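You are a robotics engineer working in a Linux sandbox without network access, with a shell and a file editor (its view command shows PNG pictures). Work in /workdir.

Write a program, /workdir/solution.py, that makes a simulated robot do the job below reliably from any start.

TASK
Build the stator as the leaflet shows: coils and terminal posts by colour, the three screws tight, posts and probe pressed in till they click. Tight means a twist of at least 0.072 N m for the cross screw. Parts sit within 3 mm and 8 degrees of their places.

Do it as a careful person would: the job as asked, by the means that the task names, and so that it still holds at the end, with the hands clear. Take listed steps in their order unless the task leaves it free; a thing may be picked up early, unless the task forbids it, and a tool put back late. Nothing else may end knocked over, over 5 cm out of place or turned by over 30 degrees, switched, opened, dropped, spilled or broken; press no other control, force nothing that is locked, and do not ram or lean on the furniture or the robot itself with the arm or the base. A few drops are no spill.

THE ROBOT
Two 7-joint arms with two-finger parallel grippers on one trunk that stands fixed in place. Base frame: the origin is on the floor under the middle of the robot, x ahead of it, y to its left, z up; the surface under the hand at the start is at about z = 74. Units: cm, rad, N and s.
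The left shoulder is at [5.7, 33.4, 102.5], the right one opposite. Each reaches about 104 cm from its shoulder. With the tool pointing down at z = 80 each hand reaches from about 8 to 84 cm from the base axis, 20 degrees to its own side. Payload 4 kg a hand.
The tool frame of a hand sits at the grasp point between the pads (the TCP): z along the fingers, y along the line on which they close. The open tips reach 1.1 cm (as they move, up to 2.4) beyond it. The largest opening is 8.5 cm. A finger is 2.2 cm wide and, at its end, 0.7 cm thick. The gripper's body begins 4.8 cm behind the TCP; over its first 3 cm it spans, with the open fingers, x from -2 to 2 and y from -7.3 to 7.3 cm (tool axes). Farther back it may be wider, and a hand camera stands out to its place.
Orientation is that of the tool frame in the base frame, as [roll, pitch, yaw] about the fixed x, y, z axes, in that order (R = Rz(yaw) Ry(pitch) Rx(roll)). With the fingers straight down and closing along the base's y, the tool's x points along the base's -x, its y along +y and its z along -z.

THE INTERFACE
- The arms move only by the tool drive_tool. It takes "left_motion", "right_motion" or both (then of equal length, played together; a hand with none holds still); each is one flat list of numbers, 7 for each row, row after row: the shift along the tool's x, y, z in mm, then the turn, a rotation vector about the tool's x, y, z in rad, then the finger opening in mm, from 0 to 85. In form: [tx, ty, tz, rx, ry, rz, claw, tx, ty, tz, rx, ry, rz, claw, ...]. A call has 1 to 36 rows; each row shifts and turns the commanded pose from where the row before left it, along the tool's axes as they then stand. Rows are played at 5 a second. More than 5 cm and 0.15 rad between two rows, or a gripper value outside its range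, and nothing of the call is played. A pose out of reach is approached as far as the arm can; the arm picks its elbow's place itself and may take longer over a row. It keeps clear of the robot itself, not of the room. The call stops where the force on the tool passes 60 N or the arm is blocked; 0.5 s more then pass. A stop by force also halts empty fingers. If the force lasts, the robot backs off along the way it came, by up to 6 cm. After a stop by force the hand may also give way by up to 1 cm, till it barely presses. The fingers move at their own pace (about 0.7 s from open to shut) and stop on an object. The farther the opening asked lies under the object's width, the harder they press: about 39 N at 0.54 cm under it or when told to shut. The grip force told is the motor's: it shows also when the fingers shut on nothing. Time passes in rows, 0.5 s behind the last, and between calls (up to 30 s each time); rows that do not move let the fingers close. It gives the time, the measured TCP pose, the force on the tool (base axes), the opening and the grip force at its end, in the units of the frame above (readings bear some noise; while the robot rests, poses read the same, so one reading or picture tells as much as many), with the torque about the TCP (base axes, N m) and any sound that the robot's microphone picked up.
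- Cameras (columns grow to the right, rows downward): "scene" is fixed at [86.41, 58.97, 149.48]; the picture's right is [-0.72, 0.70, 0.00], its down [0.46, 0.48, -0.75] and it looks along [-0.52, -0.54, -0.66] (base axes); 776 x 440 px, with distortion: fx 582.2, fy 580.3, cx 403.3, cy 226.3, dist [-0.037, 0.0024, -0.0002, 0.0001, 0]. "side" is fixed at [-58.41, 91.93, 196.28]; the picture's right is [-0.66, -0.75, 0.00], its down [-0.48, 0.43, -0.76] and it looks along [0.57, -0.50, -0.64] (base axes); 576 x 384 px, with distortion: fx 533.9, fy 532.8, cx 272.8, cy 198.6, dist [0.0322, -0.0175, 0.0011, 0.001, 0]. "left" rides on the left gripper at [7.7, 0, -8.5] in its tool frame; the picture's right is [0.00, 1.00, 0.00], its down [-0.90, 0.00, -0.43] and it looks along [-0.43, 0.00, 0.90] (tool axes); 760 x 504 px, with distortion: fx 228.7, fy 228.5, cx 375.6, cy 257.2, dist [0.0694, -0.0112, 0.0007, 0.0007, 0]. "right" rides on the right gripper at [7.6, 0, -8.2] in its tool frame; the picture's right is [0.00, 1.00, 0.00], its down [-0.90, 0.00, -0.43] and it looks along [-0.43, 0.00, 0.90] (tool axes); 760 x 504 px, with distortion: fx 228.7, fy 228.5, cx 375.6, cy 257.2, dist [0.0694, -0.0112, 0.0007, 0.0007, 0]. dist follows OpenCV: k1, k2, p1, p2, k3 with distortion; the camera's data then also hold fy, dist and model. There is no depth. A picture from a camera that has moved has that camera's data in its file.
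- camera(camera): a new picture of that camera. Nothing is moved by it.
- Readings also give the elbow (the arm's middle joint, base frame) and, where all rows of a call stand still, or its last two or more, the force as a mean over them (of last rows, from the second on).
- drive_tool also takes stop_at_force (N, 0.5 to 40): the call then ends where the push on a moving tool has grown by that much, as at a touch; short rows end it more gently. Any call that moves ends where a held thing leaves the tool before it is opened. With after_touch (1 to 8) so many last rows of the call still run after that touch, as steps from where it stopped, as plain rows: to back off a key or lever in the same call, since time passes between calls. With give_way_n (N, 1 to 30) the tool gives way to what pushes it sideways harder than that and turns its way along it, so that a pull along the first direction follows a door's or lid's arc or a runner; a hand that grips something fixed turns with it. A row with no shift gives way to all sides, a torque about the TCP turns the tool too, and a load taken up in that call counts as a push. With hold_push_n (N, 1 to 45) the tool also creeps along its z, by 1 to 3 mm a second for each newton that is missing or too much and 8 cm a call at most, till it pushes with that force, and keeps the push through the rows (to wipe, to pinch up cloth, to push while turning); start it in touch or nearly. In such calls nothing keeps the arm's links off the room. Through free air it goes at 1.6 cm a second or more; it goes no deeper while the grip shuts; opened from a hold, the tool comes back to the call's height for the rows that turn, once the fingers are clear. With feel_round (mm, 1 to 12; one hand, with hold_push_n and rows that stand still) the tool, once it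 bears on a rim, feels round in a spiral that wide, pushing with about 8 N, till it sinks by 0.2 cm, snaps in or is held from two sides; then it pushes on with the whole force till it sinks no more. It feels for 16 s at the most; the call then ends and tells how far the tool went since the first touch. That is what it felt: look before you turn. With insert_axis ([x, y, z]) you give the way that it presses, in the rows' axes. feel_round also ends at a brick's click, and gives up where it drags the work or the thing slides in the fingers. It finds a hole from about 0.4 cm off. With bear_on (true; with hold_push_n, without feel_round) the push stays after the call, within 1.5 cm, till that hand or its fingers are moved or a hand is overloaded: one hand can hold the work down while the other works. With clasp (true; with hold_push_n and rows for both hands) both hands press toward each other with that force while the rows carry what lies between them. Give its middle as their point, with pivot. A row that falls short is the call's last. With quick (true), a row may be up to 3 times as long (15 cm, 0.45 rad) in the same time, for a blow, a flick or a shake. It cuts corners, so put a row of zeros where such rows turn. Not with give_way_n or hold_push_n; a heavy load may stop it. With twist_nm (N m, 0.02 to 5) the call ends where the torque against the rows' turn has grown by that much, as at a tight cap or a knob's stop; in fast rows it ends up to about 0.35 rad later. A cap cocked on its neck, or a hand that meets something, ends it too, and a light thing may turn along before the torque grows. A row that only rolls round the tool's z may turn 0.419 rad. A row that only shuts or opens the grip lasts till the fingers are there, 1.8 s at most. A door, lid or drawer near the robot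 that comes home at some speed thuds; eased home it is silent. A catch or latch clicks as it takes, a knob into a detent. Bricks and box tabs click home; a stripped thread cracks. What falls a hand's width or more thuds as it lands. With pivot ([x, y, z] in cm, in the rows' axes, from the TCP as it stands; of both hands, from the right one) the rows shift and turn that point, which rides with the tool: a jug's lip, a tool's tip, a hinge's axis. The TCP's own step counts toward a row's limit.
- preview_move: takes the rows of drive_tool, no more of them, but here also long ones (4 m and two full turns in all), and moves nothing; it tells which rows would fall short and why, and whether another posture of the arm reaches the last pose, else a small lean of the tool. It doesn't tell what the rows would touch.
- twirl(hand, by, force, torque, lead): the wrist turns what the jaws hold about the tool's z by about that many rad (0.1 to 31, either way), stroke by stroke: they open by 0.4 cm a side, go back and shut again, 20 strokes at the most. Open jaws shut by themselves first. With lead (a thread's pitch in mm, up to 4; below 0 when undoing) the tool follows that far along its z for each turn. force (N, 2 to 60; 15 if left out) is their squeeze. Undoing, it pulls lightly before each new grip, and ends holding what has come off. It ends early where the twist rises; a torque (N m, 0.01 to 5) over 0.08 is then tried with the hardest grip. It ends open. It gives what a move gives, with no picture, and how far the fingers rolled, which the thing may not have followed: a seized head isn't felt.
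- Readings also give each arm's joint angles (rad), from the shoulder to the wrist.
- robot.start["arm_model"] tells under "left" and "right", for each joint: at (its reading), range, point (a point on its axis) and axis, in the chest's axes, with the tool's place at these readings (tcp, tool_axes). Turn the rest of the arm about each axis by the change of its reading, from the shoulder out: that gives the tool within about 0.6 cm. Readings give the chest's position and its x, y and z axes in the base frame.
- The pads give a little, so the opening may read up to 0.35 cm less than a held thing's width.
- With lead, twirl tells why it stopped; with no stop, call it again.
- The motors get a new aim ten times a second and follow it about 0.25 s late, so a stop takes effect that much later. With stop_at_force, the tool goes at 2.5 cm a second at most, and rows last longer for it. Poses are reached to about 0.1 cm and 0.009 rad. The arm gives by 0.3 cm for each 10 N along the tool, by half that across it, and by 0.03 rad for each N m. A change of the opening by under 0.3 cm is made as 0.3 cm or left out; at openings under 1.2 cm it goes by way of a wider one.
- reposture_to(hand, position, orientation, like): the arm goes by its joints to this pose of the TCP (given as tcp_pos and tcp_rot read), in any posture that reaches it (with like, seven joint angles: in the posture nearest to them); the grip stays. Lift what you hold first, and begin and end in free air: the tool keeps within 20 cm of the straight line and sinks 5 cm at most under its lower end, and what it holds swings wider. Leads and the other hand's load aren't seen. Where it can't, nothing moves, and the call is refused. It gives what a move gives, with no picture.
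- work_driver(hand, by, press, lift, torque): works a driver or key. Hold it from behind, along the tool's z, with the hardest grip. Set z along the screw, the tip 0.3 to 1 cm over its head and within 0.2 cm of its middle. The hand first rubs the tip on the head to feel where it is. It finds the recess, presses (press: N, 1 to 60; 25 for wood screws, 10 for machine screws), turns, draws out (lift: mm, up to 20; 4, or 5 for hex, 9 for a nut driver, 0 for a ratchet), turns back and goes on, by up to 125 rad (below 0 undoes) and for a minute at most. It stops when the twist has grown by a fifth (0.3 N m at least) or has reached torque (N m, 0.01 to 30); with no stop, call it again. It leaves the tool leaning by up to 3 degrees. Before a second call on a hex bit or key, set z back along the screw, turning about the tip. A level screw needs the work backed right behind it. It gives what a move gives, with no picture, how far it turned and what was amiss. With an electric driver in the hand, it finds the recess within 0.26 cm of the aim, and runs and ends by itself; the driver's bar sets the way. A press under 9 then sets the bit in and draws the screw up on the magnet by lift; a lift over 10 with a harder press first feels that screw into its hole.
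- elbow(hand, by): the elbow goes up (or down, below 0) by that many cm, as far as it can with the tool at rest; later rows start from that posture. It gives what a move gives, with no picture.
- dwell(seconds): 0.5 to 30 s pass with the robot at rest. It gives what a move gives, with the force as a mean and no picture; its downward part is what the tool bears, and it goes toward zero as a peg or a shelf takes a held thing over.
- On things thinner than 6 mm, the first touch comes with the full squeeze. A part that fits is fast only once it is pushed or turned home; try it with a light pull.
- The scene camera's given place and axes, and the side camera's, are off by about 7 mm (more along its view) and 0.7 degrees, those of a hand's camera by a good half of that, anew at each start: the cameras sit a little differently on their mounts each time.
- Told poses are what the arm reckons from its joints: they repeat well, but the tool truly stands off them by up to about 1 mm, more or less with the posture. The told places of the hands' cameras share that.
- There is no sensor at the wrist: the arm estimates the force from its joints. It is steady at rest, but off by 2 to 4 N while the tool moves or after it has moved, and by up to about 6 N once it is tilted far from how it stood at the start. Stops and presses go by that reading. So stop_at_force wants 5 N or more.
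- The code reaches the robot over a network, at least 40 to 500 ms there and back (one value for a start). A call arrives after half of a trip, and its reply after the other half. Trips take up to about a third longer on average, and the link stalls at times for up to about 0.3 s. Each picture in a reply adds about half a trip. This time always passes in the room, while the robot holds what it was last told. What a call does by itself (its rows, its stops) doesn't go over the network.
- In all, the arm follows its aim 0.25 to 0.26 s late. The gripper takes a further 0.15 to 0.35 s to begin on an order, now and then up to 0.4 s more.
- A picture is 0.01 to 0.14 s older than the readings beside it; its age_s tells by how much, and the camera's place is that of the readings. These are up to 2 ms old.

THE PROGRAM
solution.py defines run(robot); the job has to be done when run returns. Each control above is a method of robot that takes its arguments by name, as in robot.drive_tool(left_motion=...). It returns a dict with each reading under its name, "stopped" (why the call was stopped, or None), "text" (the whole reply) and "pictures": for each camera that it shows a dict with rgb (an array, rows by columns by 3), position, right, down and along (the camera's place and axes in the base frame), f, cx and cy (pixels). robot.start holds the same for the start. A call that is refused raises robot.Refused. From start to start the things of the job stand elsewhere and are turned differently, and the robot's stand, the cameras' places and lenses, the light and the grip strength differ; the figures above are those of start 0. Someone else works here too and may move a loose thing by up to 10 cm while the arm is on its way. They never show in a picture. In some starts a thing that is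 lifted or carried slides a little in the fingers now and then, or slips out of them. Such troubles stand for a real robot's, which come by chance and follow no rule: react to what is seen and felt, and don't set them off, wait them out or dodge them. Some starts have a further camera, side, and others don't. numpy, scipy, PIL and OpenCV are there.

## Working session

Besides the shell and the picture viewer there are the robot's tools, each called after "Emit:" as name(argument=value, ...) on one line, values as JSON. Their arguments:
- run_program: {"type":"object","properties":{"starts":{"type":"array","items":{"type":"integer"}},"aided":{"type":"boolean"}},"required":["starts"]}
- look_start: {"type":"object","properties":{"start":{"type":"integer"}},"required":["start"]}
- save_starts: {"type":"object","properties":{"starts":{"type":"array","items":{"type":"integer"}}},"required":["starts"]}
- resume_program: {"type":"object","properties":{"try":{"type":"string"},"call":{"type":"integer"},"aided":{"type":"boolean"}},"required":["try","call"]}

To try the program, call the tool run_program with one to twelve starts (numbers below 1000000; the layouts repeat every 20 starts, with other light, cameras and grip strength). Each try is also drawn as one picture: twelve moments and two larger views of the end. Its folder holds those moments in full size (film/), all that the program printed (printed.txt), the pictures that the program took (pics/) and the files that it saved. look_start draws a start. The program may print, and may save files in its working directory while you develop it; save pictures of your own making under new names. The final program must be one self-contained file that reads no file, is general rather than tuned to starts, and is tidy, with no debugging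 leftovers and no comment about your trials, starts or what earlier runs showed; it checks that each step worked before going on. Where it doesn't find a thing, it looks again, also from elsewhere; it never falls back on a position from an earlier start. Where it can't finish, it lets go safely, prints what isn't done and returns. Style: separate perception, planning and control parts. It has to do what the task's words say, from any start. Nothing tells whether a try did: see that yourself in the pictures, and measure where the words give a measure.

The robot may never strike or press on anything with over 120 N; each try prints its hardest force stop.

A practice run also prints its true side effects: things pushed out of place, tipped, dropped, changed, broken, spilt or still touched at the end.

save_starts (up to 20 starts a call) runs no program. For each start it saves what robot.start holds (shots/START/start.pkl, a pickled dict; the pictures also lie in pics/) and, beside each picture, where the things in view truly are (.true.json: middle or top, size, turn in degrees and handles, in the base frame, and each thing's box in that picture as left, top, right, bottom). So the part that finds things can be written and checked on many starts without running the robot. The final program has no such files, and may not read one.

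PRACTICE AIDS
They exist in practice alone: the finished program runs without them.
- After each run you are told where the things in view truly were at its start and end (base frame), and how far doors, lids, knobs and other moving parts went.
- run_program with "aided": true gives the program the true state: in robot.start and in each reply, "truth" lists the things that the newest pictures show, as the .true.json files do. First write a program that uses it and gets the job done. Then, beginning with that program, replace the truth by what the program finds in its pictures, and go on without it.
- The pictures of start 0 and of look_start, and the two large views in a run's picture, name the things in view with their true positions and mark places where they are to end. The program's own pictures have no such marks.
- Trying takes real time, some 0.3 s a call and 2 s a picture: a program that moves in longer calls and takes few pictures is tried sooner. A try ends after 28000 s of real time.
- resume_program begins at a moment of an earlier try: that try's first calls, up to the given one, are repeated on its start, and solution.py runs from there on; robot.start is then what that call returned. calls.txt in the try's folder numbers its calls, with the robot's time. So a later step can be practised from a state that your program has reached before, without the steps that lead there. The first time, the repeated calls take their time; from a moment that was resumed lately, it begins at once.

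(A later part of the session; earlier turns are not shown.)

```bash
cd /workdir; cat src/22_shapes.py src/24_scene.py
```

```text
# An outline gives the edges of a thing, in its own frame, as they show from an eye in that frame.

def faces_eye(edges, eye):
    """For the edges of a top face: whether the wall below them can be seen."""
    return (np.cross(edges.tangents, UP) * (eye - edges.points)).sum(1) > 0


def silhouette(edges, eye, depth):
    """A top face's edges, moved to the wall's foot where the wall shows."""
    return Edges(edges.points - depth * faces_eye(edges, eye)[:, None] * UP, edges.tangents, edges.contrasts)


def lit_top(edges, eye):
    """A coloured top face's edges; against its own wall it stands out only by being brighter."""
    return Edges(edges.points, edges.tangents,
                 np.where(faces_eye(edges, eye)[:, None], CONTRASTS["pale"], edges.contrasts))


def sector(material, inner, outer, height, first, last, count):
    return joined([arc(material, height * UP, outer, count, first, last),
                   arc(material, height * UP, inner, count, last, first),
                   line(material, polar(inner, first, height), polar(outer, first, height), 3),
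                   line(material, polar(outer, last, height), polar(inner, last, height), 3)])


def plate_outline(eye):
    """What shows of the housing at every stage."""
    edges = [arc("pale", PROBE_HOLE, 0.8, 16), arc("dark", PROBE_HOLE, 0.3, 8)]
    for quarter in range(4):
        ends = apply(turn(z=quarter * np.pi / 2), [[PLATE_HALF, -5, PLATE_TOP], [PLATE_HALF, 5, PLATE_TOP]])
        edges.append(silhouette(line("grey", *ends, 8), eye, PLATE_TOP))
    return joined(edges)


def housing_outline(eye):
    edges = [plate_outline(eye), arc("pale", 2.56 * UP, 1.8, 24)]
    for centre in polar(EAR_CIRCLE, EARS, PILLAR_TOP):
        edges += [arc("pale", centre, 0.7, 20), arc("dark", centre, 0.26, 10)]
    for colour, angles in POCKETS.items():
        for angle in angles:
            edges += [sector(colour, 4.67, 5.31, RIM_TOP, angle - rad(11.9), angle + rad(11.9), 3),
                      arc("pale", RIM_TOP * UP, 5.31, 6, angle + rad(14), angle + rad(46)),
                      arc("pale", RIM_TOP * UP, 4.67, 6, angle + rad(46), angle + rad(14))]
    return joined(edges)


def ring_outline(eye):
    top = RING_TOP * UP
    walls = [arc("dark", top, RING_INNER, 30, 2 * np.pi, 0)]
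    edges = []
    for angle in EARS:
        walls += [arc("dark", top, RING_OUTER, 5, angle + rad(a), angle + rad(a + 22)) for a in (16, 76)]
        walls.append(arc("dark", polar(EAR_CIRCLE, angle, RING_TOP), 0.8, 10, angle - 1.4, angle + 1.4))
    for colour, angle in SOCKETS.items():
        centre = polar(SOCKET_CIRCLE, angle, SOCKET_TOP)
        edges += [lit_top(arc(colour, centre, 0.755, 18), eye), arc("dark", centre, 0.267, 10)]
    for centre in polar(PIN_CIRCLE, np.arange(6) * np.pi / 3, RING_TOP + 0.02):
        edges.append(arc("copper", centre, 0.52, 12))
    return joined(edges + [silhouette(joined(walls), eye, RING_TOP)])


def coil_outline(colour):
    edges = joined([sector(colour, 3.89, COIL_OUTER, COIL_TOP, -rad(26.6), rad(26.6), 14),
                    sector(colour, COIL_INNER, 2.35, 4.95, -rad(24.5), rad(24.5), 8)])
    return lambda eye: lit_top(edges, eye)


def peg_outline(peg):
    def outline(eye):
        sight = unit(peg.middle - eye)
        side = unit(np.cross(sight, UP))
        lengthwise = np.cross(side, sight)
        parts = []
        for index, (first, last, radius, material) in enumerate(peg.sections):
            count = int(2 + 6 * (last - first))
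            across = np.arctan2(side[1], side[0])
            sense = np.sign(np.cross(UP, side) @ lengthwise) * np.pi
            edges = joined([line(material, radius * side + first * UP, radius * side + last * UP, count),
                            line(material, last * UP - radius * side, first * UP - radius * side, count),
                            arc(material, last * UP, radius, int(3 + 10 * radius), across, across + sense),
                            arc(material, first * UP, radius, int(3 + 10 * radius), across + sense,
                                across + 2 * sense)])
            keep = np.ones(len(edges.points), bool)
            for other, (low, high, wide, stuff) in enumerate(peg.sections):
                if other != index and ((other - index) * sight[2] < 0 or stuff == material):
                    half = np.sqrt(np.maximum(wide ** 2 - (edges.points @ side) ** 2, 0))
                    place, bulge = edges.points @ lengthwise, half * abs(sight[2]) + 0.03
                    keep &= ~((half > 0.05) & (place > low * lengthwise[2] - bulge)
                              & (place < high * lengthwise[2] + bulge))
            parts.append(edges[keep])
        return joined(parts)
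    return outline


def rack_outline(eye):
    corners = np.array([(1, 1, 0), (-1, 1, 0), (-1, -1, 0), (1, -1, 0)]) * [RACK_LENGTH / 2, RACK_WIDTH / 2, 0]
    corners[:, 2] = RACK_TOP
    sides = [line("pale", corners[k], corners[k + 1], 16) for k in (0, 2)]
    return joined(sides + [arc("dark", hole, 0.22, 8) for hole in RACK_HOLES])


def leaflet_outline(eye):
    corners = on_leaflet((0, 0.5), (1, -1))[[2, 0, 1, 3]]
    return joined([line("grey", corners[k], corners[k + 1], count) for k, count in enumerate((8, 20, 8))])


def pads_outline(gap):
    tip, half = fingertip(gap), gap / 2 + 0.03
    corners = [((1.1, half + 0.12, tip - 0.373), (1.1, half + 0.55, tip - 0.373), 4),
               ((1.1, half + 0.637, tip - 0.6), (1.1, half + 0.637, tip - 1.15), 5),
               ((-0.6, half, tip), (0.6, half, tip), 6),
               ((-1.11, half, tip - 3.5), (-1.11, half, tip - 0.8), 14)]
    mirror = np.array([1, -1, 1])
    edges = joined([line("dark", last, first, count) for first, last, count in corners]
                   + [line("dark", mirror * first, mirror * last, count) for first, last, count in corners])
    return lambda eye: edges


def grid(xs, ys, z):
    return np.array([(x, y, z) for x in xs for y in ys], float)


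def circle(radius, count, z):
    return polar(radius, np.arange(count) * 2 * np.pi / count, z)


def around(centres, radius, count=4):
    return (np.reshape(centres, (-1, 1, 3)) + circle(radius, count, 0)).reshape(-1, 3)


def housing_pattern(empty):
    tops = np.r_[polar(EAR_CIRCLE, EARS, PILLAR_TOP), [PROBE_HOLE]]
    marks = [("pale", around(top, 0.48)) for top in tops]
    marks += [("grey", polar(8.4, rad([45, 135, 315]), PLATE_TOP)), ("not pale", around(tops, 1.1))]
    if not empty:
        return Pattern("pale", tops[:3], marks + [("not pale", tops), ("not bench", circle(6.6, 12, 1.2))], 90)
    for colour, angles in POCKETS.items():
        marks += [(colour, polar(5.0, angle + rad([-6, 0, 6]), RIM_TOP)) for angle in angles]
    return Pattern("blue", polar(5.0, POCKETS["blue"], RIM_TOP), marks, 72)


def ring_pattern():
    marks = [(colour, around(polar(SOCKET_CIRCLE, angle, SOCKET_TOP), 0.5)) for colour, angle in SOCKETS.items()]
    marks += [("dark", polar(PIN_CIRCLE, rad([30, 150, 270]), RING_TOP)),
              ("dark", polar(5.6, EARS, RING_TOP)),
              ("copper", around(circle(PIN_CIRCLE, 6, RING_TOP), 0.38))]
    return Pattern("blue", polar(SOCKET_CIRCLE, SOCKETS["blue"], SOCKET_TOP)[None], marks, 72)


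def coil_pattern(colour):
    fan = rad(np.linspace(-22, 22, 5))
    beside = np.r_[polar(4.3, rad([-38, 38]), COIL_TOP), polar(2.2, rad([-50, 50]), 4.95),
                   polar(5.6, fan[::2], COIL_TOP), polar(1.0, fan[2:3], 4.95)]
    marks = [(colour, polar(4.26, fan[:2], COIL_TOP)), (colour, polar(4.26, fan[3:], COIL_TOP)),
             (colour, polar(2.2, fan, 4.95)), ("not " + colour, beside),
             ("copper", polar(3.1, fan[1:4], 4.7)), ("not bench", polar(3.3, 0, np.array([1.0, 2.5, 4.0])))]
    return Pattern(colour, polar(4.26, 0, COIL_TOP)[None], marks)


def lying(peg):
    """A lying peg's pose in a frame on the bench below its middle, with x towards its head."""
    height = peg.radius - np.sin(peg.lean) * (peg.shoulder - peg.length / 2)
    return shift(z=height) @ turn(y=np.pi / 2 - peg.lean) @ shift(z=-peg.length / 2)


def peg_pattern(peg):
    marks, beside = [], []
    for first, last, radius, material in peg.sections:
        lengths = first + (last - first) * np.array([0.2, 0.5, 0.8])
        marks.append((material, np.array([(0, y * radius, z) for z in lengths for y in (-0.5, 0, 0.5)])))
        beside += [(0, y * (radius + 0.3), lengths[1]) for y in (-1, 1)]
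    beside += [(0, 0, -0.5), (0, 0, peg.length + 0.6)]
    main = max(peg.sections, key=lambda section: (section[1] - section[0]) * section[2])[3]
    marks.append(("bench" if peg is SCREW else "not " + main, np.array(beside, float)))
    marks = [(material, apply(lying(peg), points)) for material, points in marks]
    anchor = next(points.mean(0) for material, points in marks if material == main)
    return Pattern(main, anchor[None], marks, 24)


def standing_pattern(peg):
    """Only for coloured pegs: a screw can't be told from the white rack."""
    low, high, radius, colour = max(peg.sections, key=lambda section: section[3] not in ("steel", "brass"))
    body = np.concatenate([circle(radius / 2, 4, RACK_FLOOR + low + t * (high - low)) for t in (0.3, 0.6)])
    return Pattern(colour, body[:1], [(colour, body)])


def driver_pattern():
    def strip(heights, sides):
        return apply(lying(DRIVER), [(0, y, z) for z in heights for y in sides])

    marks = [("yellow", strip((10.2, 11.2), (-0.7, 0, 0.7))), ("dark", strip((13.2, 15, 17), (-0.9, 0, 0.9))),
             ("yellow", strip((19.0,), (-0.9, 0, 0.9))), ("bench", strip((1, 4, 7), (-1.0, 1.0))),
             ("not dark", strip((10.7, 15), (-2.6, 2.6))), ("not bench", strip((0.7, 3, 5, 7), (0,)))]
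    return Pattern("yellow", marks[0][1].mean(0)[None], marks, 60)


def rack_pattern():
    lengths = np.linspace(-1, 1, 9) * (RACK_LENGTH / 2 - 0.6)
    marks = [("pale", grid(half, (-1.1, 1.1), RACK_TOP)) for half in (lengths[:2], lengths[2:7], lengths[7:])]
    marks += [("bench", grid(lengths, (y,), 0.6)) for y in (-2.9, 2.9)]
    marks += [("not pale", grid((x,), (-1, 0, 1), 0.6)) for x in (-14.6, 14.6)]
    return Pattern("pale", np.array([[0, 0, RACK_TOP]]), marks, 60)


def on_leaflet(ups, sides):
    """Points on the leaflet's face: a share of the way up, and a share of the way to either side."""
    return np.array([LEAFLET_FOOT + up * (LEAFLET_TOP - LEAFLET_FOOT) + [0, side * LEAFLET_WIDTH / 2, 0]
                     for up in ups for side in sides])


def leaflet_pattern():
    across = np.linspace(-0.9, 0.9, 7)
    marks = [("pale", on_leaflet((0.04,), across)), ("bench", on_leaflet((0,), across) - [1.3, 0, 0])]
    for side in (-1, 1):
        marks += [("pale", on_leaflet((0.05, 0.2, 0.4), (0.94 * side,))),
                  ("bench", on_leaflet((0.02, 0.06), (1.08 * side,)))]
    return Pattern("pale", marks[0][1], marks)


@dataclass(eq=False)
class Kind:
    """A sort of thing: how many there are, how it looks and what room it takes, in its own frame.

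    Rest is its pose in the frame of its pattern, which lies on the bench. Balls cover it when carried.
    """
    name: str
    count: int
    pattern: Pattern
    outline: object
    solids: list
    balls: np.ndarray = None
    middle: tuple = (0, 0, 0)
    rest: np.ndarray = None
    peg: Peg = None


def coil_kind(colour):
    fan = rad(np.linspace(-27, 27, 4))
    outline = np.r_[polar(COIL_OUTER + 0.05, fan), polar(COIL_INNER, fan[[3, 0]])]
    return Kind(colour + " coil", 2, coil_pattern(colour), coil_outline(colour),
                [solid(outline, 0, COIL_TOP), drum(polar(PIN_CIRCLE, 0), 0.15, 0, PIN_TOP)],
                np.array([(3.4, y, z, 1.5) for y in (-0.8, 0.8) for z in (1.2, 4.0)]), COIL_MIDDLE, np.eye(4))


def ring_kind():
    solids = [drum(0, RING_OUTER, 0, RING_TOP)] + [drum(ear, 0.8, 0, RING_TOP) for ear in polar(EAR_CIRCLE, EARS)]
    solids += [drum(polar(SOCKET_CIRCLE, angle), 0.76, 0, SOCKET_TOP) for angle in SOCKETS.values()]
    return Kind("ring", 1, ring_pattern(), ring_outline, solids,
                np.c_[circle(5.8, 12, 0.9), np.full(12, 1.1)], rest=np.eye(4))


def peg_kind(peg, count=1, pattern=None):
    balls = [(0, 0, z, radius) for low, high, radius, _ in peg.sections
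             for z in np.linspace(low, high, int(high - low) // 2 + 3)[1:-1]]
    return Kind(peg.name, count, pattern or peg_pattern(peg), peg_outline(peg),
                [drum(0, radius, low, high) for low, high, radius, _ in peg.sections],
                np.array(balls), peg.middle, lying(peg), peg)


HOUSING = Kind("housing", 1, housing_pattern(True), housing_outline,
               [box((-PLATE_HALF, -PLATE_HALF, 0), (PLATE_HALF, PLATE_HALF, PLATE_TOP)), drum(0, 5.3, 0, RIM_TOP),
                drum(PROBE_HOLE, 0.8, 0, PROBE_HOLE[2])]
               + [drum(ear, 0.7, 0, PILLAR_TOP) for ear in polar(EAR_CIRCLE, EARS)], rest=np.eye(4))
RACK = Kind("rack", 1, rack_pattern(), rack_outline,
            [box((-RACK_LENGTH / 2, -RACK_WIDTH / 2, 0), (RACK_LENGTH / 2, RACK_WIDTH / 2, RACK_TOP)),
             box((-13.9, -RACK_WIDTH / 2, 0), (13.9, RACK_WIDTH / 2, 0.6))], rest=np.eye(4))
LEAFLET = Kind("leaflet", 1, leaflet_pattern(), leaflet_outline,
               placed(turn(x=np.pi / 2), [solid([(-9.9, 0), (9.9, 0), (5.9, 26.8), (5.2, 26.8)], -21.2, 21.2)]))
COILS = {colour: coil_kind(colour) for colour in POCKETS}
RING = ring_kind()
SCREWS = peg_kind(SCREW, 3)
SCREWDRIVER = peg_kind(DRIVER, pattern=driver_pattern())
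TERMINALS = {colour: peg_kind(peg) for colour, peg in POSTS.items()}
SENSOR = peg_kind(PROBE)
BIG_TO_SMALL = [HOUSING, RACK, RING, SCREWDRIVER, *COILS.values(), SENSOR, *TERMINALS.values(), SCREWS]


@dataclass(eq=False)
class Thing:
    """A thing that was seen: how well it matched, from how far, and in how many views."""
    kind: Kind
    pose: np.ndarray
    score: float = 1.0
    range: float = 0.0
    views: int = 1

    @property
    def middle(self):
        return apply(self.pose, self.kind.middle)

    @property
    def solids(self):
        return placed(self.pose, self.kind.solids)

    @property
    def stands(self):
        return self.pose[2, 2] > 0.8


def settled(view, kind, pose, reaches=(5, 3, 2, 1.5)):
    """Fits a thing that rests on the bench to a view."""
    return fit([view], kind.outline, pose, [0.4, 0.4, 0.04, 0, 0, 0.12], reaches, shift(*apply(pose, kind.middle)))


def calibrate_by_pads(views):
    """Finds where a hand's camera sits from where the finger pads show."""
    sightings = [(view, pads_outline(view.gap), lambda six, v=view: inverse(v.told @ step(six)) @ v.tool, False)
                 for view in views]
    tries = [refine(sightings, [0.6, 0.6, 1.0, 0, 0, 0], (8, 5, 3, 2, 1.5), (x, y, z, 0, 0, 0))
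             for x, y, z in itertools.product((0, -0.45, 0.45), (-0.25, 0.25), (0, -1, 1))]
    views[0].mount.error = max(tries, key=lambda result: result[1])[0]


def calibrate_by_housing(views, housing):
    """Finds how a hand's camera sits and where the housing is, from views at several yaws."""
    mount, sightings = views[0].mount, []
    for view in views:
        def seen(numbers, view=view):
            return inverse(view.told @ step(numbers[:6]))

        sightings += [(view, housing_outline, lambda n, seen=seen: seen(n) @ housing @ step(n[6:]), True),
                      (view, pads_outline(view.gap), lambda n, seen=seen, v=view: seen(n) @ v.tool, False)]
    spreads = [0.6, 0.6, 1.0, 0.01, 0.01, 0.01, 0.5, 0.5, 0.5, 0.003, 0.003, 0.05]
    numbers, share, _ = refine(sightings, spreads, (6, 4, 3, 2, 2, 1.5, 1.5), np.r_[mount.error, np.zeros(6)])
    if share < 0.45:
        raise Setback("the housing doesn't look as it should")
    mount.error = numbers[:6]
    pose = housing @ step(numbers[6:])
    return upright(*pose[:3, 3], yaw_of(pose))


class Scene:
    """What is known of the bench: the loose things, and what has been fitted into the housing."""

    CELLS = np.stack(np.meshgrid(np.arange(10.0, 105), np.arange(-85.0, 86), indexing="ij"), -1)

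    def __init__(self):
        self.bench = BENCH
        self.things, self.fitted, self.carried = [], [], []
        self.bare = np.zeros(self.CELLS.shape[:2], bool)

    def wanted(self, kind):
        """How many of a kind must still lie about."""
        return kind.count - sum(thing.kind is kind for thing in self.fitted + self.carried)

    def loose(self, kind):
        """The likeliest things of a kind, as many as are wanted at most."""
        things = [thing for thing in self.things if thing.kind is kind]
        return sorted(things, key=lambda thing: -thing.score - 0.04 * min(thing.views, 4))[:self.wanted(kind)]

    def missing(self, kinds):
        return [kind for kind in kinds if len(self.loose(kind)) < self.wanted(kind)]

    @property
    def housing(self):
        return self.loose(HOUSING)[0]

    def seated(self):
        """The fitted parts, in the base frame."""
        return [Thing(part.kind, self.housing.pose @ part.pose) for part in self.fitted]

    def solids(self, without=None, kinds=(LEAFLET, *BIG_TO_SMALL)):
        things = [thing for kind in kinds for thing in self.loose(kind) if thing is not without]
        return [planes for thing in things + self.seated() for planes in thing.solids]

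    def beyond(self):
        """Room to keep out of on either side of the bench, where other work may stand."""
        sides = self.CELLS[0, self.bare.sum(0) > 15, 1]
        if not len(sides):
            return []
        top = self.bench + LEAFLET_TOP[2]
        return [box((20, -200, 0), (200, sides.min() - 12, top)), box((20, sides.max() + 12, 0), (200, 200, top))]

    def on_bench(self, spots, radius):
        """The share of bare bench around each spot."""
        cells = np.round(np.asarray(spots)[..., None, :2] + circle(radius, 12, 0)[:, :2] - self.CELLS[0, 0])
        inside = ((cells >= 0) & (cells < self.bare.shape)).all(-1)
        cells = np.clip(cells, 0, np.array(self.bare.shape) - 1).astype(int)
        return (self.bare[cells[..., 0], cells[..., 1]] & inside).mean(-1)

    def note_bench(self, view):
        spots = np.concatenate([self.CELLS, np.full(self.bare.shape + (1,), self.bench)], -1)
        self.bare |= view.sees(spots, 0.3) & (view.sample(view.material("bench"), view.project(spots)) > 0.6)

    def find_leaflet(self, views):
        places = np.array(list(itertools.product(np.arange(50, 112, 2.0), np.arange(-36, 37, 3.0),
                                                 rad(np.arange(-42, 43, 7.0)))))
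        scores = agreement(views, LEAFLET.pattern, places, self.bench)
        score, (x, y, yaw) = max((climb(views, LEAFLET.pattern, places[k], self.bench, 1.5)
                                  for k in np.argsort(-scores)[:6]), key=lambda pair: pair[0])
        if score > 0.5:
            pose = upright(x, y, self.bench, yaw)
            pose = fit(views, leaflet_outline, pose, [1, 1, 0, 0, 0, 0.05], (8, 5, 3, 2)).pose
            self.things = [thing for thing in self.things if thing.kind is not LEAFLET]
            self.things.append(Thing(LEAFLET, pose, score))

    def sight(self, view, kind, centre=None, within=np.inf):
        """The things of a kind that a view shows on the bench, but not on or behind bigger things."""
        bigger = BIG_TO_SMALL[:BIG_TO_SMALL.index(kind)] + [LEAFLET]
        if kind.peg is None or kind is SCREWDRIVER:
            bigger = [other for other in bigger if other is not RACK]
        others = self.solids(kinds=bigger) if kind is not HOUSING else []

        def allowed(spots):
            near = np.flatnonzero((distance(spots, view.eye) < 1.5 * (view.eye[2] - self.bench))
                                  & (distance(spots, spots if centre is None else centre) < within))
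            near = near[self.on_bench(spots[near], 2 + kind.pattern.size / 2) > 0.2]
            return near[~crosses(others, view.eye, spots[near], 0.15)]

        things = [Thing(kind, pose @ kind.rest, score)
                  for score, pose in search(view, kind.pattern, self.bench, allowed, self.wanted(kind) + 1)
                  if score > 0.55]
        if kind.peg and kind is not SCREWDRIVER:
            things += [thing for thing in self.in_rack(view, kind)
                       if centre is None or distance(thing.middle, centre) < within]
        for thing in things:
            thing.range = np.linalg.norm(thing.middle - view.eye)
        return things

    def in_rack(self, view, kind):
        """The pegs of a kind that stand in the rack. A screw shows by hiding its hole."""
        if not self.loose(RACK):
            return []
        holes = apply(self.loose(RACK)[0].pose, RACK_HOLES)
        ways = holes - view.eye
        seen = view.sees(holes, 0.5) & (np.linalg.norm(ways, axis=1) < np.minimum(50, -1.4 * ways[:, 2]))
        if kind is SCREWS:
            seen &= ~crosses(self.solids(kinds=(SENSOR, *TERMINALS.values())), view.eye, holes, 0.4)
            grey = view.image.min(2)
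            dots = view.sample(grey, view.project(holes[:, None] + grid(*[np.linspace(-0.2, 0.2, 5)] * 2, 0)))
            white = np.median(view.sample(grey, view.project(holes[:, None] + circle(1.1, 8, 0))), 1)
            depth = (1 - dots.min(1) / white) * np.linalg.norm(ways, axis=1)
            seen &= white > 140
            usual = np.percentile(depth[seen], 65) if seen.sum() >= 3 else 0
            scores = 0.9 - 0.55 * depth / usual if usual > 6 else np.zeros(len(holes))
        else:
            scores = agreement([view], standing_pattern(kind.peg), holes * [1, 1, 0], self.bench)
        return [Thing(kind, shift(*hole[:2], self.bench + RACK_FLOOR), score)
                for hole, score in zip(holes[seen], scores[seen]) if score > 0.55]

    def merge(self, new):
        """Adds a sighting; of two at one place, the nearer and better one counts."""
        for old in self.things:
            if old.kind is new.kind and distance(old.middle, new.middle) < 0.5 + 0.6 * new.kind.pattern.size:
                old.views += 1
                if new.score - 0.006 * new.range > old.score - 0.006 * old.range:
                    old.pose, old.score, old.range = new.pose, new.score, new.range
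                return
        self.things.append(new)

    def take_in(self, views, kinds):
        """Looks for kinds of things in views."""
        for view in views:
            self.note_bench(view)
        for kind in (kind for kind in BIG_TO_SMALL if kind in kinds and self.wanted(kind)):
            for view in views:
                for thing in self.sight(view, kind):
                    self.merge(thing)
            if kind in (HOUSING, RACK):
                for thing in self.loose(kind):
                    thing.pose = fit(views, kind.outline, thing.pose, [0.5, 0.5, 0, 0, 0, 0.05], (4, 3, 2)).pose
```

```bash
cd /workdir; cat src/30_planning.py src/40_control.py; for f in dev/build.py dev/hooks.py dev/lib.py dev/t9.py dev/exp/base.py; do echo "#### $f"; cat $f; done; ls dev/exp runs
```

```text
# ======================================================================================
# Planning: what the arms can reach, what is in their way, and how to get there
# ======================================================================================

class Kinematics:
    """One arm's model. All methods work on many postures at once."""

    def __init__(self, model, chest):
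        self.zero = np.array(model["at"])
        self.low, self.high = np.array(model["range"]).T + np.array([[0.1], [-0.1]])
        self.low[5] = 0.15
        self.points = apply(chest, model["point"])
        self.axes = unit(np.array(model["axis"]) @ chest[:3, :3].T)
        tool_axes = Rotation.from_matrix(np.array(model["tool_axes"]).T).as_matrix()
        self.tool = chest @ frame(tool_axes, model["tcp"])
        self.shoulder = self.points[1]
        self.column = np.array([[*(self.shoulder - depth * UP), 5.5] for depth in (0, 8, 16, 24)])

    def forward(self, joints):
        """The joints' places and axes, and the tool's pose."""
        angles = np.atleast_2d(joints) - self.zero
        moved = np.tile(np.eye(4), (len(angles), 1, 1))
        points, axes = [], []
        for angle, point, axis in zip(angles.T, self.points, self.axes):
            points.append(moved[:, :3, :3] @ point + moved[:, :3, 3])
            axes.append(moved[:, :3, :3] @ axis)
            cross = np.cross(np.eye(3), axis)
            link = np.tile(np.eye(4), (len(angles), 1, 1))
            link[:, :3, :3] += (np.sin(angle)[:, None, None] * cross
                                + (1 - np.cos(angle))[:, None, None] * (cross @ cross))
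            link[:, :3, 3] = point - link[:, :3, :3] @ point
            moved = moved @ link
        return np.stack(points, 1), np.stack(axes, 1), moved @ self.tool

    def solve(self, poses, seeds, rounds=30):
        """Postures near the seeds that reach the poses, and which of them do."""
        joints = np.clip(np.atleast_2d(seeds), self.low, self.high)
        poses = np.broadcast_to(poses, (len(joints), 4, 4))
        for count in range(rounds + 1):
            points, axes, tools = self.forward(joints)
            twist = Rotation.from_matrix(poses[:, :3, :3] @ tools[:, :3, :3].transpose(0, 2, 1))
            error = np.c_[(poses[:, :3, 3] - tools[:, :3, 3]) / 30, twist.as_rotvec()]
            if count == rounds:
                return joints, np.linalg.norm(error, axis=1) < 0.002
            columns = np.concatenate([np.cross(axes, tools[:, None, :3, 3] - points) / 30, axes], 2)
            jacobian = columns.transpose(0, 2, 1)
            damping = 1e-4 + 0.05 * (error ** 2).sum(1)
            pseudo = columns @ np.linalg.inv(jacobian @ columns + damping[:, None, None] * np.eye(6))
            ease = -0.3 * self.strain(joints)[1] * (count < rounds - 8)
            change = ease + (pseudo @ (error - (jacobian @ ease[..., None])[..., 0])[..., None])[..., 0]
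            change /= np.maximum(1, np.abs(change).max(1, keepdims=True) / 0.5)
            joints = np.clip(joints + change, self.low, self.high)

    def carry(self, places, seeds):
        """Postures that bring the tool to places with the wrist left as in the seeds, and which do."""
        joints, moving = np.array(seeds), [0, 1, 3]
        for _ in range(12):
            points, axes, tools = self.forward(joints)
            error = places - tools[:, :3, 3]
            columns = np.cross(axes, tools[:, None, :3, 3] - points)[:, moving]
            system = columns @ columns.transpose(0, 2, 1) + 30 * np.eye(3)
            joints[:, moving] += np.clip(np.linalg.solve(system, columns @ error[..., None])[..., 0], -0.3, 0.3)
            joints = np.clip(joints, self.low, self.high)
        return joints, np.linalg.norm(error, axis=1) < 4

    def strain(self, joints):
        """How far the elbow is swung out and joints crowd their limits; also the gradient."""
        over = np.maximum(joints - self.high + 0.35, 0) - np.maximum(self.low + 0.35 - joints, 0)
        swing = joints * [0, 0, 1, 0, 0, 0, 0]
        return (2 * over ** 2 + 0.25 * swing ** 2).sum(-1), 4 * over + 0.5 * swing

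    def seeds(self, pose):
        """Elbow-up postures that face the pose, with the wrist turned various ways."""
        wrist = apply(pose, [0, 0, -31]) - self.points[0]
        heading = np.clip(np.arctan2(wrist[1], wrist[0]) * np.sign(self.axes[0, 2]), -2, 2)
        rolls = (0,) if pose[2, 2] < -0.8 else (-1.7, 1.7)
        return np.array([[heading, 0.7, 0, 1.5, roll, 1.1, spin] for roll in rolls for spin in (-2, 0, 2)])

    def links(self, joints):
        """Balls (x, y, z, radius) along the upper arm and forearm."""
        points = self.forward(joints)[0]
        centres = np.stack([points[:, a] + t * (points[:, b] - points[:, a])
                            for a, b in ((1, 3), (3, 5)) for t in np.linspace(0.2, 1, 5)], 1)
        return np.concatenate([centres, np.full(centres.shape[:2] + (1,), 5.5)], 2)


def hand_balls(gap):
    """Balls (x, y, z, radius) that cover the hand and wrist, in the tool frame."""
    tip, half, skin = fingertip(gap), gap / 2, PAD_THICKNESS / 2
    finger = [(x, half + skin, tip - z, skin)
              for x in np.linspace(-1, 1, 4) * (PAD_HALF_WIDTH - skin) for z in (skin, 1.0, 1.7, 2.4)]
    finger += [(0, half + 0.8, tip - 3.9, 1.3), (0, half + 1.5, tip - 5.4, 1.7),
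               (0, 3.3 + gap / 4, -5.5, 2.0), (0, 4.0 + gap / 7, -8.0, 2.0), (0, 1.6, -7.0, 2.3),
               (7.8, 1.2, -9.0, 2.6)]
    wrist = [(0, 0, z, 4.8) for z in (-12, -16, -20, -25, -30)] + [(6, 0, -17, 3.5), (4.5, 0, -10.5, 2.4)]
    return np.r_[finger, np.array(finger) * [1, -1, 1, 1], wrist]


def place_balls(poses, balls):
    poses = np.reshape(poses, (-1, 4, 4))
    centres = balls[:, :3] @ poses[:, :3, :3].transpose(0, 2, 1) + poses[:, None, :3, 3]
    return np.concatenate([centres, np.broadcast_to(balls[:, 3:], centres.shape[:2] + (1,))], 2)


class Surroundings:
    """What an arm has to keep clear of: the bench, convex solids and the other arm's balls."""

    def __init__(self, bench, solids, balls):
        self.bench, self.solids, self.balls = bench, solids, balls

    def clearance(self, balls):
        """The least room that each set of balls has."""
        centres, radii = balls[..., :3], balls[..., 3]
        room = room_from(self.solids, centres)
        if len(self.balls):
            squares = ((centres ** 2).sum(-1)[..., None] - 2 * centres @ self.balls[:, :3].T
                       + (self.balls[:, :3] ** 2).sum(-1))
            room = np.minimum(room, (np.sqrt(np.maximum(squares, 0)) - self.balls[:, 3]).min(-1))
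        above = centres[..., 2] - self.bench + np.where(radii < 0.5, 1.0, 0.0)
        return (np.minimum(room, above) - radii).min(-1)


class Planner:
    """Finds postures and routes for one arm, as it stands, in given surroundings."""

    def __init__(self, kinematics, joints, surroundings):
        self.kinematics, self.joints, self.surroundings = kinematics, joints, surroundings

    def hand_room(self, poses, gap):
        return self.surroundings.clearance(place_balls(poses, hand_balls(gap)))

    def postures(self, poses):
        """The easiest posture for each pose and its cost, which is infinite out of reach."""
        arm = self.kinematics
        best, costs = np.tile(self.joints, (len(poses), 1)), np.full(len(poses), np.inf)
        near = [k for k, pose in enumerate(poses)
                if np.linalg.norm(apply(pose, [0, 0, -31]) - arm.shoulder) < 74.5]
        if not near:
            return best, costs
        seeds = [np.r_[arm.seeds(poses[k]), [self.joints]] for k in near]
        owners = np.repeat(near, [len(group) for group in seeds])
        joints, reached = arm.solve(np.array(poses)[owners], np.concatenate(seeds))
        reached &= (self.surroundings.clearance(arm.links(joints)) > 1) & (np.abs(joints[:, 2]) < 1.6)
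        cost = arm.strain(joints)[0] + 0.04 * np.abs(joints - self.joints).sum(1)
        for owner, posture, value in zip(owners[reached], joints[reached], cost[reached]):
            if value < costs[owner]:
                best[owner], costs[owner] = posture, value
        return best, costs

    def stroke_costs(self, strokes):
        """Postures and costs for strokes: lists of poses, passed in line from the first on."""
        if not len(strokes):
            return np.zeros((0, 7)), np.zeros(0)
        strokes = np.array(strokes)
        postures, costs = self.postures(strokes[:, 0])
        alive = np.flatnonzero(np.isfinite(costs))
        joints = postures[alive]
        for poses in strokes[alive, 1:].transpose(1, 0, 2, 3) if len(alive) else ():
            joints, reached = self.kinematics.solve(poses, joints, 14)
            costs[alive] += np.where(reached, self.kinematics.strain(joints)[0], np.inf)
        return postures, costs

    def hop_is_clear(self, first, last, balls, margin):
        """Whether the arm may go by its joints from one posture to another."""
        count = int(8 + 12 * np.abs(last - first).max())
        joints = np.linspace(first, last, count)
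        tools = self.kinematics.forward(joints)[2]
        path = tools[:, :3, 3]
        if np.linalg.norm(path - np.linspace(path[0], path[-1], count), axis=1).max() > 16:
            return False
        if path[:, 2].min() < path[[0, -1], 2].min() - 3.5:
            return False
        room = self.surroundings.clearance(np.concatenate(
            [place_balls(tools, balls), self.kinematics.links(joints)], 1))
        gone = np.linalg.norm(path - path[0], axis=1), np.linalg.norm(path - path[-1], axis=1)
        wanted = np.minimum(room[0] + 0.2 * gone[0], room[-1] + 0.2 * gone[1]) - 0.2
        return bool((room >= np.minimum(margin, wanted)).all())

    def waypoints(self, goal, balls, margin):
        """Free postures between the present one and the goal, higher up or to the side."""
        arm = self.kinematics
        ends = arm.forward([self.joints, goal])[2][:, :3, 3]
        outward = np.array([0, np.sign(arm.shoulder[1]), 0])
        places, seeds = [], []
        for t in np.linspace(0, 1, 7):
            place = ends[0] + t * (ends[1] - ends[0])
            back = unit((arm.shoulder - place) * [1, 1, 0])
            for lift, draw, side in ((6, 0, 0), (13, 0, 0), (8, 8, 0), (10, 0, 16), (22, 0, 0), (22, 14, 0),
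                                     (22, -12, 0)):
                places.append(place + lift * UP + draw * back + side * outward)
                seeds.append(self.joints + t * (goal - self.joints))
        stops, reached = arm.carry(np.array(places), seeds)
        stops = stops[reached & (stops[:, 5] > 0.65)]
        return stops[self.surroundings.clearance(place_balls(arm.forward(stops)[2], balls)) > margin]

    def route(self, goal, balls, barred=(), margin=2.5):
        """Postures that lead to the goal posture by clear hops, or None."""
        nodes = np.r_[[self.joints, goal], self.waypoints(goal, balls, margin)]
        queue, done = [(0.0, (0,))], set()
        while queue:
            cost, path = heapq.heappop(queue)
            node = path[-1]
            if node in done:
                continue
            if len(path) > 1:
                hop = nodes[path[-2]], nodes[node]
                if any(np.allclose(hop, bar, atol=0.1) for bar in barred):
                    continue
                if not self.hop_is_clear(*hop, balls, margin):
                    continue
            if node == 1:
                return nodes[list(path[1:])]
            done.add(node)
            for other in set(range(1, len(nodes))) - done:
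                heapq.heappush(queue, (cost + hop_time(nodes[node], nodes[other]), path + (other,)))
        return None


def hop_time(first, last):
    return 1.1 + 2.8 * np.abs(last - first).max()


# ======================================================================================
# Control: the arms' moves
# ======================================================================================

class Rig:
    """The robot's two arms, kept up to date with every reply."""

    def __init__(self, robot):
        self.robot = robot
        chest = frame(np.array(robot.start["chest axes"]).T, robot.start["chest position"])
        self.left, self.right = (Arm(self, name, Kinematics(robot.start["arm_model"][name], chest))
                                 for name in ("left", "right"))
        self.arms = (self.left, self.right)
        for arm in self.arms:
            arm.note(robot.start)
            arm.claw = min(arm.gap, WIDEST)

    def call(self, control, **arguments):
        reply = getattr(self.robot, control)(**arguments)
        for arm in self.arms:
            arm.note(reply)
        return reply


class Arm:
    def __init__(self, rig, name, kinematics):
        self.rig, self.name, self.kinematics, self.mount = rig, name, kinematics, Mount()
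        self.pose = self.joints = self.force = self.gap = self.claw = None

    @property
    def other(self):
        return self.rig.right if self is self.rig.left else self.rig.left

    def note(self, reply):
        def reading(key):
            return np.array(reply[f"{self.name}_{key}"], float)

        if f"{self.name}_tcp_pos" in reply:
            self.pose = frame(Rotation.from_euler("xyz", reading("tcp_rot")).as_matrix(), reading("tcp_pos"))
            self.joints, self.force = reading("joint angles"), reading("ft_force")
            self.gap = float(reading("finger_gap"))

    def balls(self):
        return np.r_[self.kinematics.column, self.kinematics.links(self.joints)[0],
                     place_balls(self.pose, hand_balls(self.gap))[0]]

    def look(self):
        picture = self.rig.call("camera", camera=self.name)["pictures"][self.name]
        view = View(picture, self.pose, self.gap, self.mount)
        return view.behind(placed(self.other.pose, hand_solids(self.other.gap)))

    def drive(self, poses, claw=None, **options):
        """Passes through poses, a row for each. Gives the last reply."""
        if claw is not None:
            self.claw = float(np.clip(claw, 0, WIDEST))
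        rows = [[*(10 * (inverse(a) @ b)[:3, 3]), *rotation_between(a, b), 10 * self.claw]
                for a, b in zip([self.pose] + poses, poses)]
        for first in range(0, len(rows), 36):
            motion = [float(value) for row in rows[first:first + 36] for value in row]
            reply = self.rig.call("drive_tool", **{self.name + "_motion": motion}, **options)
            if reply["stopped"]:
                break
        return reply

    def glide(self, goal, pace=3.0, claw=None, **options):
        """Goes in a straight line, by at most pace in a row."""
        length, angle = apart(self.pose, goal)
        return self.drive(between(self.pose, goal, int(max(length / pace, angle / 0.12)) + 1), claw, **options)

    def settle(self, goal, tolerance=0.06):
        """Takes out what is left between the tool's pose and a goal in free air."""
        for _ in range(2):
            length, angle = apart(self.pose, goal)
            if length < tolerance and angle < 0.012:
                break
            self.glide(goal, 1.0)

    def grip(self, claw):
        """Moves the fingers alone and gives the opening that they come to."""
        self.drive([self.pose] * 2, claw)
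        return self.gap

    def hop(self, joints, goal):
        """Goes by the joints to a planned posture, whose tool pose is the goal."""
        return self.rig.call("reposture_to", hand=self.name, position=goal[:3, 3].tolist(), like=joints.tolist(),
                             orientation=Rotation.from_matrix(goal[:3, :3]).as_euler("xyz").tolist())
#### dev/build.py
"""build.py [experiment.py | dev | final]: writes solution.py"""
import sys,glob
mode=sys.argv[1]
files=sorted(glob.glob('/workdir/src/*.py'))
if mode.endswith('.py'): files=[f for f in files if f.split('/')[-1]<'50']+['/workdir/dev/hooks.py','/workdir/dev/exp/base.py',mode]
elif mode=='dev': files+=['/workdir/dev/hooks.py']+sys.argv[2:]
text=''.join(open(f).read() for f in files)
compile(text,'solution.py','exec')
open('/workdir/solution.py','w').write(text)
print(len(text.splitlines()),'lines')
#### dev/hooks.py


import pickle as _pickle
np.set_printoptions(precision=2, suppress=True, linewidth=200)
_count = [0, 0, 0.0]
_log = open("log.txt", "w", buffering=1)
def note(*a): print(f"[{_count[1]} t={_count[2]:.0f} v{_count[0]}]", *a, file=_log)
_call = Rig.call
def _logged(self, control, **arguments):
    try:
        reply = _call(self, control, **arguments)
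    except self.robot.Refused as e:
        note(f"   {control} REFUSED {e}", arguments.get("hand"), np.array(arguments.get("like", [])))
        raise
    _count[1] += 1; _count[2] = reply.get("clock") or _count[2]
    self.last = reply
    extra = [l for l in reply["text"].splitlines() if l.strip() and not re.match(r"(clock|left_|right_|chest|(left|right) joints allow)", l)]
    extra = [l for l in extra if not reply["stopped"] or reply["stopped"] not in l]
    if control != "camera" and (reply["stopped"] or extra):
        note(f"   {control}: {str(reply['stopped']).split('; the commanded')[0]} | {' '.join(extra)[:420]}")
    return reply
Rig.call = _logged
_look = Arm.look
def _saving(self):
    view = _look(self)
    _count[0] += 1
    r = self.rig.last
    pic = dict(r["pictures"][self.name])
    pic["rgb"] = cv2.imencode(".png", pic["rgb"])[1]
    hands = [(view.tool, view.gap), (self.other.pose, self.other.gap)]
    _pickle.dump(dict(pic=pic, hands=hands, error=self.mount.error.copy(), truth=r.get("truth"), arm=self.name, joints=[a.joints for a in self.rig.arms], call=_count[1]), open(f"v{_count[0]:03d}.pkl", "wb"))
    return view
Arm.look = _saving
#### dev/lib.py
import glob,pickle,json,sys,time
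sys.path.insert(0,'/workdir/dev')
for _f in sorted(glob.glob('/workdir/src/*.py')): exec(compile(open(_f).read(),_f,'exec'),globals())
from PIL import Image
from mont import mont
np.set_printoptions(precision=3,suppress=True,linewidth=170)
def ld(f): return pickle.load(open(f,'rb'))
def start_view(s,n):
    st=ld(f'/workdir/shots/{s}/start.pkl')
    tool=frame(Rotation.from_euler('xyz',st[n+'_tcp_rot']).as_matrix(),st[n+'_tcp_pos'])
    return View(st['pictures'][n],tool,st[n+'_finger_gap'],Mount())
def start_truth(s):
    seen={}
    for f in sorted(glob.glob(f'/workdir/shots/{s}/pics/*.true.json')):
        for t in json.load(open(f))['things']: seen[(t['name'],tuple(t['centre']))]=t
    return list(seen.values())
def old_view(f,mount):
    d=ld(f); return View(d['pic'],frame(d['R'],d['p']),d['gap'],mount)
def overlay(view,points,size=500,pad=10,window=None,colours=None,r=1.2):
    """points: list of arrays of world points"""
    uvs=[view.project(p) for p in points]
    if window is None:
        al=np.concatenate(uvs); lo=al.min(0)-pad;hi=al.max(0)+pad
    else: lo,hi=np.array(window[:2],float),np.array(window[2:],float)
    s=size/max(hi-lo); wh=np.ceil((hi-lo)*s).astype(int) if window is not None else (size,size)
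    if window is None: lo=(lo+hi)/2-size/s/2
    im=cv2.warpAffine(np.clip(view.image,0,255).astype(np.uint8),np.array([[s,0,-lo[0]*s],[0,s,-lo[1]*s]]),tuple(map(int,wh)),flags=cv2.INTER_CUBIC)
    cols=colours or [(255,0,255),(0,255,255),(255,128,0),(0,0,0),(255,255,255),(255,0,0),(0,0,255)]
    for k,uv in enumerate(uvs):
        for p in (uv-lo)*s:
            if np.abs(p).max()<5000: cv2.circle(im,(int(p[0]*16),int(p[1]*16)),int(r*16),cols[k%len(cols)],-1,cv2.LINE_AA,4)
    return Image.fromarray(im)
def outline_points(view,outline,pose):
    e=outline(apply(inverse(pose),view.eye));p=apply(pose,e.points);return p[view.sees(p)]
def pattern_points(pattern,pose): return [apply(pose,p) for _,p in pattern.marks]
def run_dir(n): return sorted(glob.glob(f'/workdir/runs/{n:03d}_*'))[0] if isinstance(n,int) else n
def saved_view(run,k,error=None):
    d=ld(f'{run_dir(run)}/v{k:03d}.pkl');pic=dict(d['pic']);pic['rgb']=cv2.imdecode(pic['rgb'],1)
    m=Mount();m.error=d['error'] if error is None else np.array(error,float)
    v=View(pic,*d["hands"][0],m).behind(placed(d["hands"][1][0],hand_solids(d["hands"][1][1])));v.hands=d["hands"];v.truth=d['truth'];v.arm=d['arm'];return v
def crop(v,window=(230,120,530,380),size=450): return overlay(v,[],size,window=window)
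SURVEYS={int(d.split('start')[1]):d for d in glob.glob('/workdir/runs/02[01]_start*')}
def survey(s,calibrated=True):
    vs=[saved_view(SURVEYS[s],k) for k in range(1,9)]
    for g in (vs[:4],vs[4:]):
        m=Mount()
        for v in g: v.mount=m
        if calibrated:
            calibrate_by_pads(g[::2])
    return vs
def all_truth(vs):
    return list({(t['name'],tuple(t['centre'])):t for v in vs for t in v.truth}.values())
#### dev/t9.py
from lib import *
NAMES={'stator housing':'housing','connection ring':'ring','cross screw':'screw','cross screwdriver':'screwdriver','temperature probe':'probe','leaflet':'leaflet'}
def nm(t): return NAMES.get(t['name']) or t['name'].replace('stator ','').replace('terminal ','')
if __name__=='__main__':
  for s in (map(int,sys.argv[1:]) if sys.argv[1:] else sorted(SURVEYS)):
    t0=time.time();vs=survey(s);t1=time.time();S=Scene();S.find_leaflet(vs);t2=time.time();S.take_in(vs,BIG_TO_SMALL)
    T=all_truth(vs);out=[];worst=0;low=1;spare=0
    for k in [LEAFLET]+BIG_TO_SMALL:
        L=S.loose(k)
        if len(L)<k.count: out.append(f'MISSING {k.name}')
        spare=max([spare]+[t.score for t in S.things if t.kind is k and t not in L])
        for th in L:
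            low=min(low,th.score)
            ts=[t for t in T if nm(t)==k.name]
            if not ts: out.append(f'{k.name} {th.middle[:2].round(1)} {np.degrees(yaw_of(th.pose)):.0f} {th.score:.2f}'); continue
            d=min(distance(th.middle,t['centre']) for t in ts)
            if d>(1.3 if k is RING else .6): out.append(f'OFF {k.name} {d:.1f} at {th.middle[:2].round(1)} {th.score:.2f} n{th.views}')
    print(s,f'{t1-t0:.1f} {t2-t1:.1f} {time.time()-t2:.1f}s low {low:.2f} spare {spare:.2f}',' | '.join(out))
#### dev/exp/base.py


def setup(robot):
    global rig, L, R, H, solids
    rig = Rig(robot); L, R = rig.arms
    R.mount.error = np.array([.19, .38, -1.2, -.001, -.002, -.005]); L.mount.error = np.array([-0.361, .262, -.411, 0, 0, 0])
    H = upright(41.07, 1.28, 74, rad(-26.2))
    leaf = upright(77.1, -10.8, 74, rad(8)) @ turn(x=np.pi / 2)
    solids = [block(H, 7.3, 7.3, 0, 6.5), solid(leaf, [(-9.65, 0), (9.65, 0), (1, 26.5)], -21, 21)]
def planner(arm): return Planner(arm.kinematics, arm.joints, Surroundings(74, solids, arm.other.balls()))
def travel(arm, pose, load=None):
    P = planner(arm); J, c = P.postures([pose]); assert np.isfinite(c[0])
    route = P.route(J[0], hand_balls(arm.gap) if load is None else np.r_[hand_balls(arm.gap), load])
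    for k, (a, b) in enumerate(zip([arm.joints, *route], route)):
        arm.hop(b, pose if k == len(route) - 1 else arm.kinematics.forward(b)[2][0])

def truth(name): return [(t["centre"], t["yaw"], t["tilt"]) for t in rig.last["truth"] if t["name"] == name]
dev/exp:
base.py
e1.py
e2.py
e3.py
e4.py
e5.py

runs:
004_start0
005_start0
006_start0
007_start0
008_start0
009_start0
010_start0
011_start0
012_start0
013_start0
014_start0
015_start0
016_start0
017_start0
018_start0
019_start0
020_start0
020_start1
020_start2
020_start3
020_start4
020_start5
021_start10
021_start11
021_start12
021_start13
021_start15
021_start16
021_start17
021_start18
021_start19
021_start6
021_start8
021_start9
```

View /workdir/start0/pics/000_scene.png

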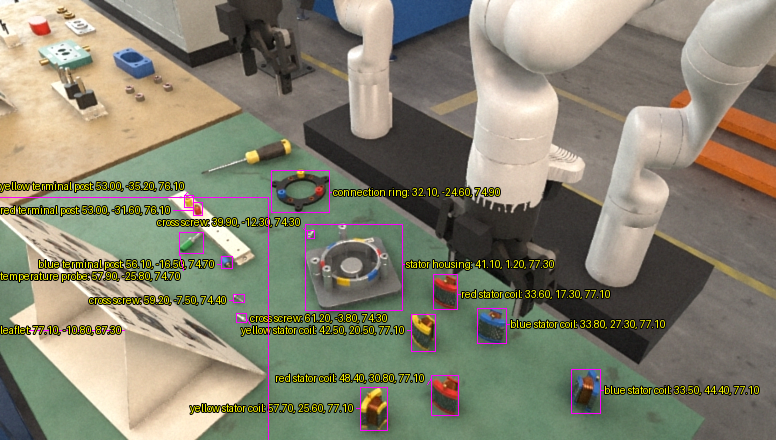

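```bash
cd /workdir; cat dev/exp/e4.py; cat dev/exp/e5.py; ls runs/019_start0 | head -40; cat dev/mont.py
```

```text
def run(robot):
    setup(robot)
    rng = np.random.default_rng(1); log = []
    travel(L, shift(35, 50, 105) @ frame(DOWN))
    K = R.kinematics
    while len(log) < 70:
        q = np.clip(R.joints + rng.uniform(-1, 1, 7) * [.6, .6, .5, .6, 1.2, 1.2, 1.2], K.low, K.high)
        T = K.forward(q)[2][0]
        if not (20 < T[0, 3] < 62 and -55 < T[1, 3] < 0 and 92 < T[2, 3] < 125) or abs(q[2]) > 1.2: continue
        P = planner(R)
        if not P.hop_is_clear(R.joints, q, np.r_[hand_balls(R.gap), [[-13, 0, 0, 2]]], 4): continue
        a = R.joints
        try:
            robot.reposture_to(hand="right", position=T[:3, 3].tolist(), like=q.tolist(), orientation=Rotation.from_matrix(T[:3, :3]).as_euler("xyz").tolist()); ok = 1
            rig.call("dwell", seconds=.5)
        except robot.Refused as e:
            ok = 0
        log.append((a, q, ok, R.joints))
    _pickle.dump(log, open("log.pkl", "wb"))
    print("".join(str(l[2]) for l in log))


def run(robot):
    global rig, solids
    rig = Rig(robot); solids = []
    for arm in rig.arms:
        arm.glide(raised(arm.pose, max(105 - arm.pose[2, 3], 0)), claw=2.0)
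    for arm, side in ((rig.left, 1), (rig.right, -1)):
        if side == 1: travel(rig.right, shift(36, -45, 105) @ frame(DOWN))
        for x, y in ((38, 12), (62, 12), (62, 42), (36, 45)):
            travel(arm, shift(x, side * y, 105) @ frame(DOWN)); arm.look()
calls.txt
film
film.png
pics
printed.txt
solution.py
v001.pkl
v002.pkl
v003.pkl
v004.pkl
v005.pkl
v006.pkl
v007.pkl
v008.pkl
v009.pkl
import sys,pickle,numpy as np
from PIL import Image
def load(f):
    if f.endswith('.pkl'): return Image.fromarray(pickle.load(open(f,'rb'))['pic']['rgb'])
    return Image.open(f).convert('RGB')
def mont(ims,cols,out,scale=1,rot=0):
    ims=[i.rotate(rot) for i in ims]
    ims=[i.resize((int(i.width*scale),int(i.height*scale)),Image.LANCZOS) for i in ims]
    w=max(i.width for i in ims);h=max(i.height for i in ims)
    W=Image.new('RGB',(w*cols,h*((len(ims)+cols-1)//cols)))
    for k,i in enumerate(ims): W.paste(i,((k%cols)*w,(k//cols)*h))
    W.save(out)
if __name__=='__main__':
    out,cols,scale,rot=sys.argv[1],int(sys.argv[2]),float(sys.argv[3]),float(sys.argv[4])
    mont([load(f) for f in sys.argv[5:]],cols,out,scale,rot)
```

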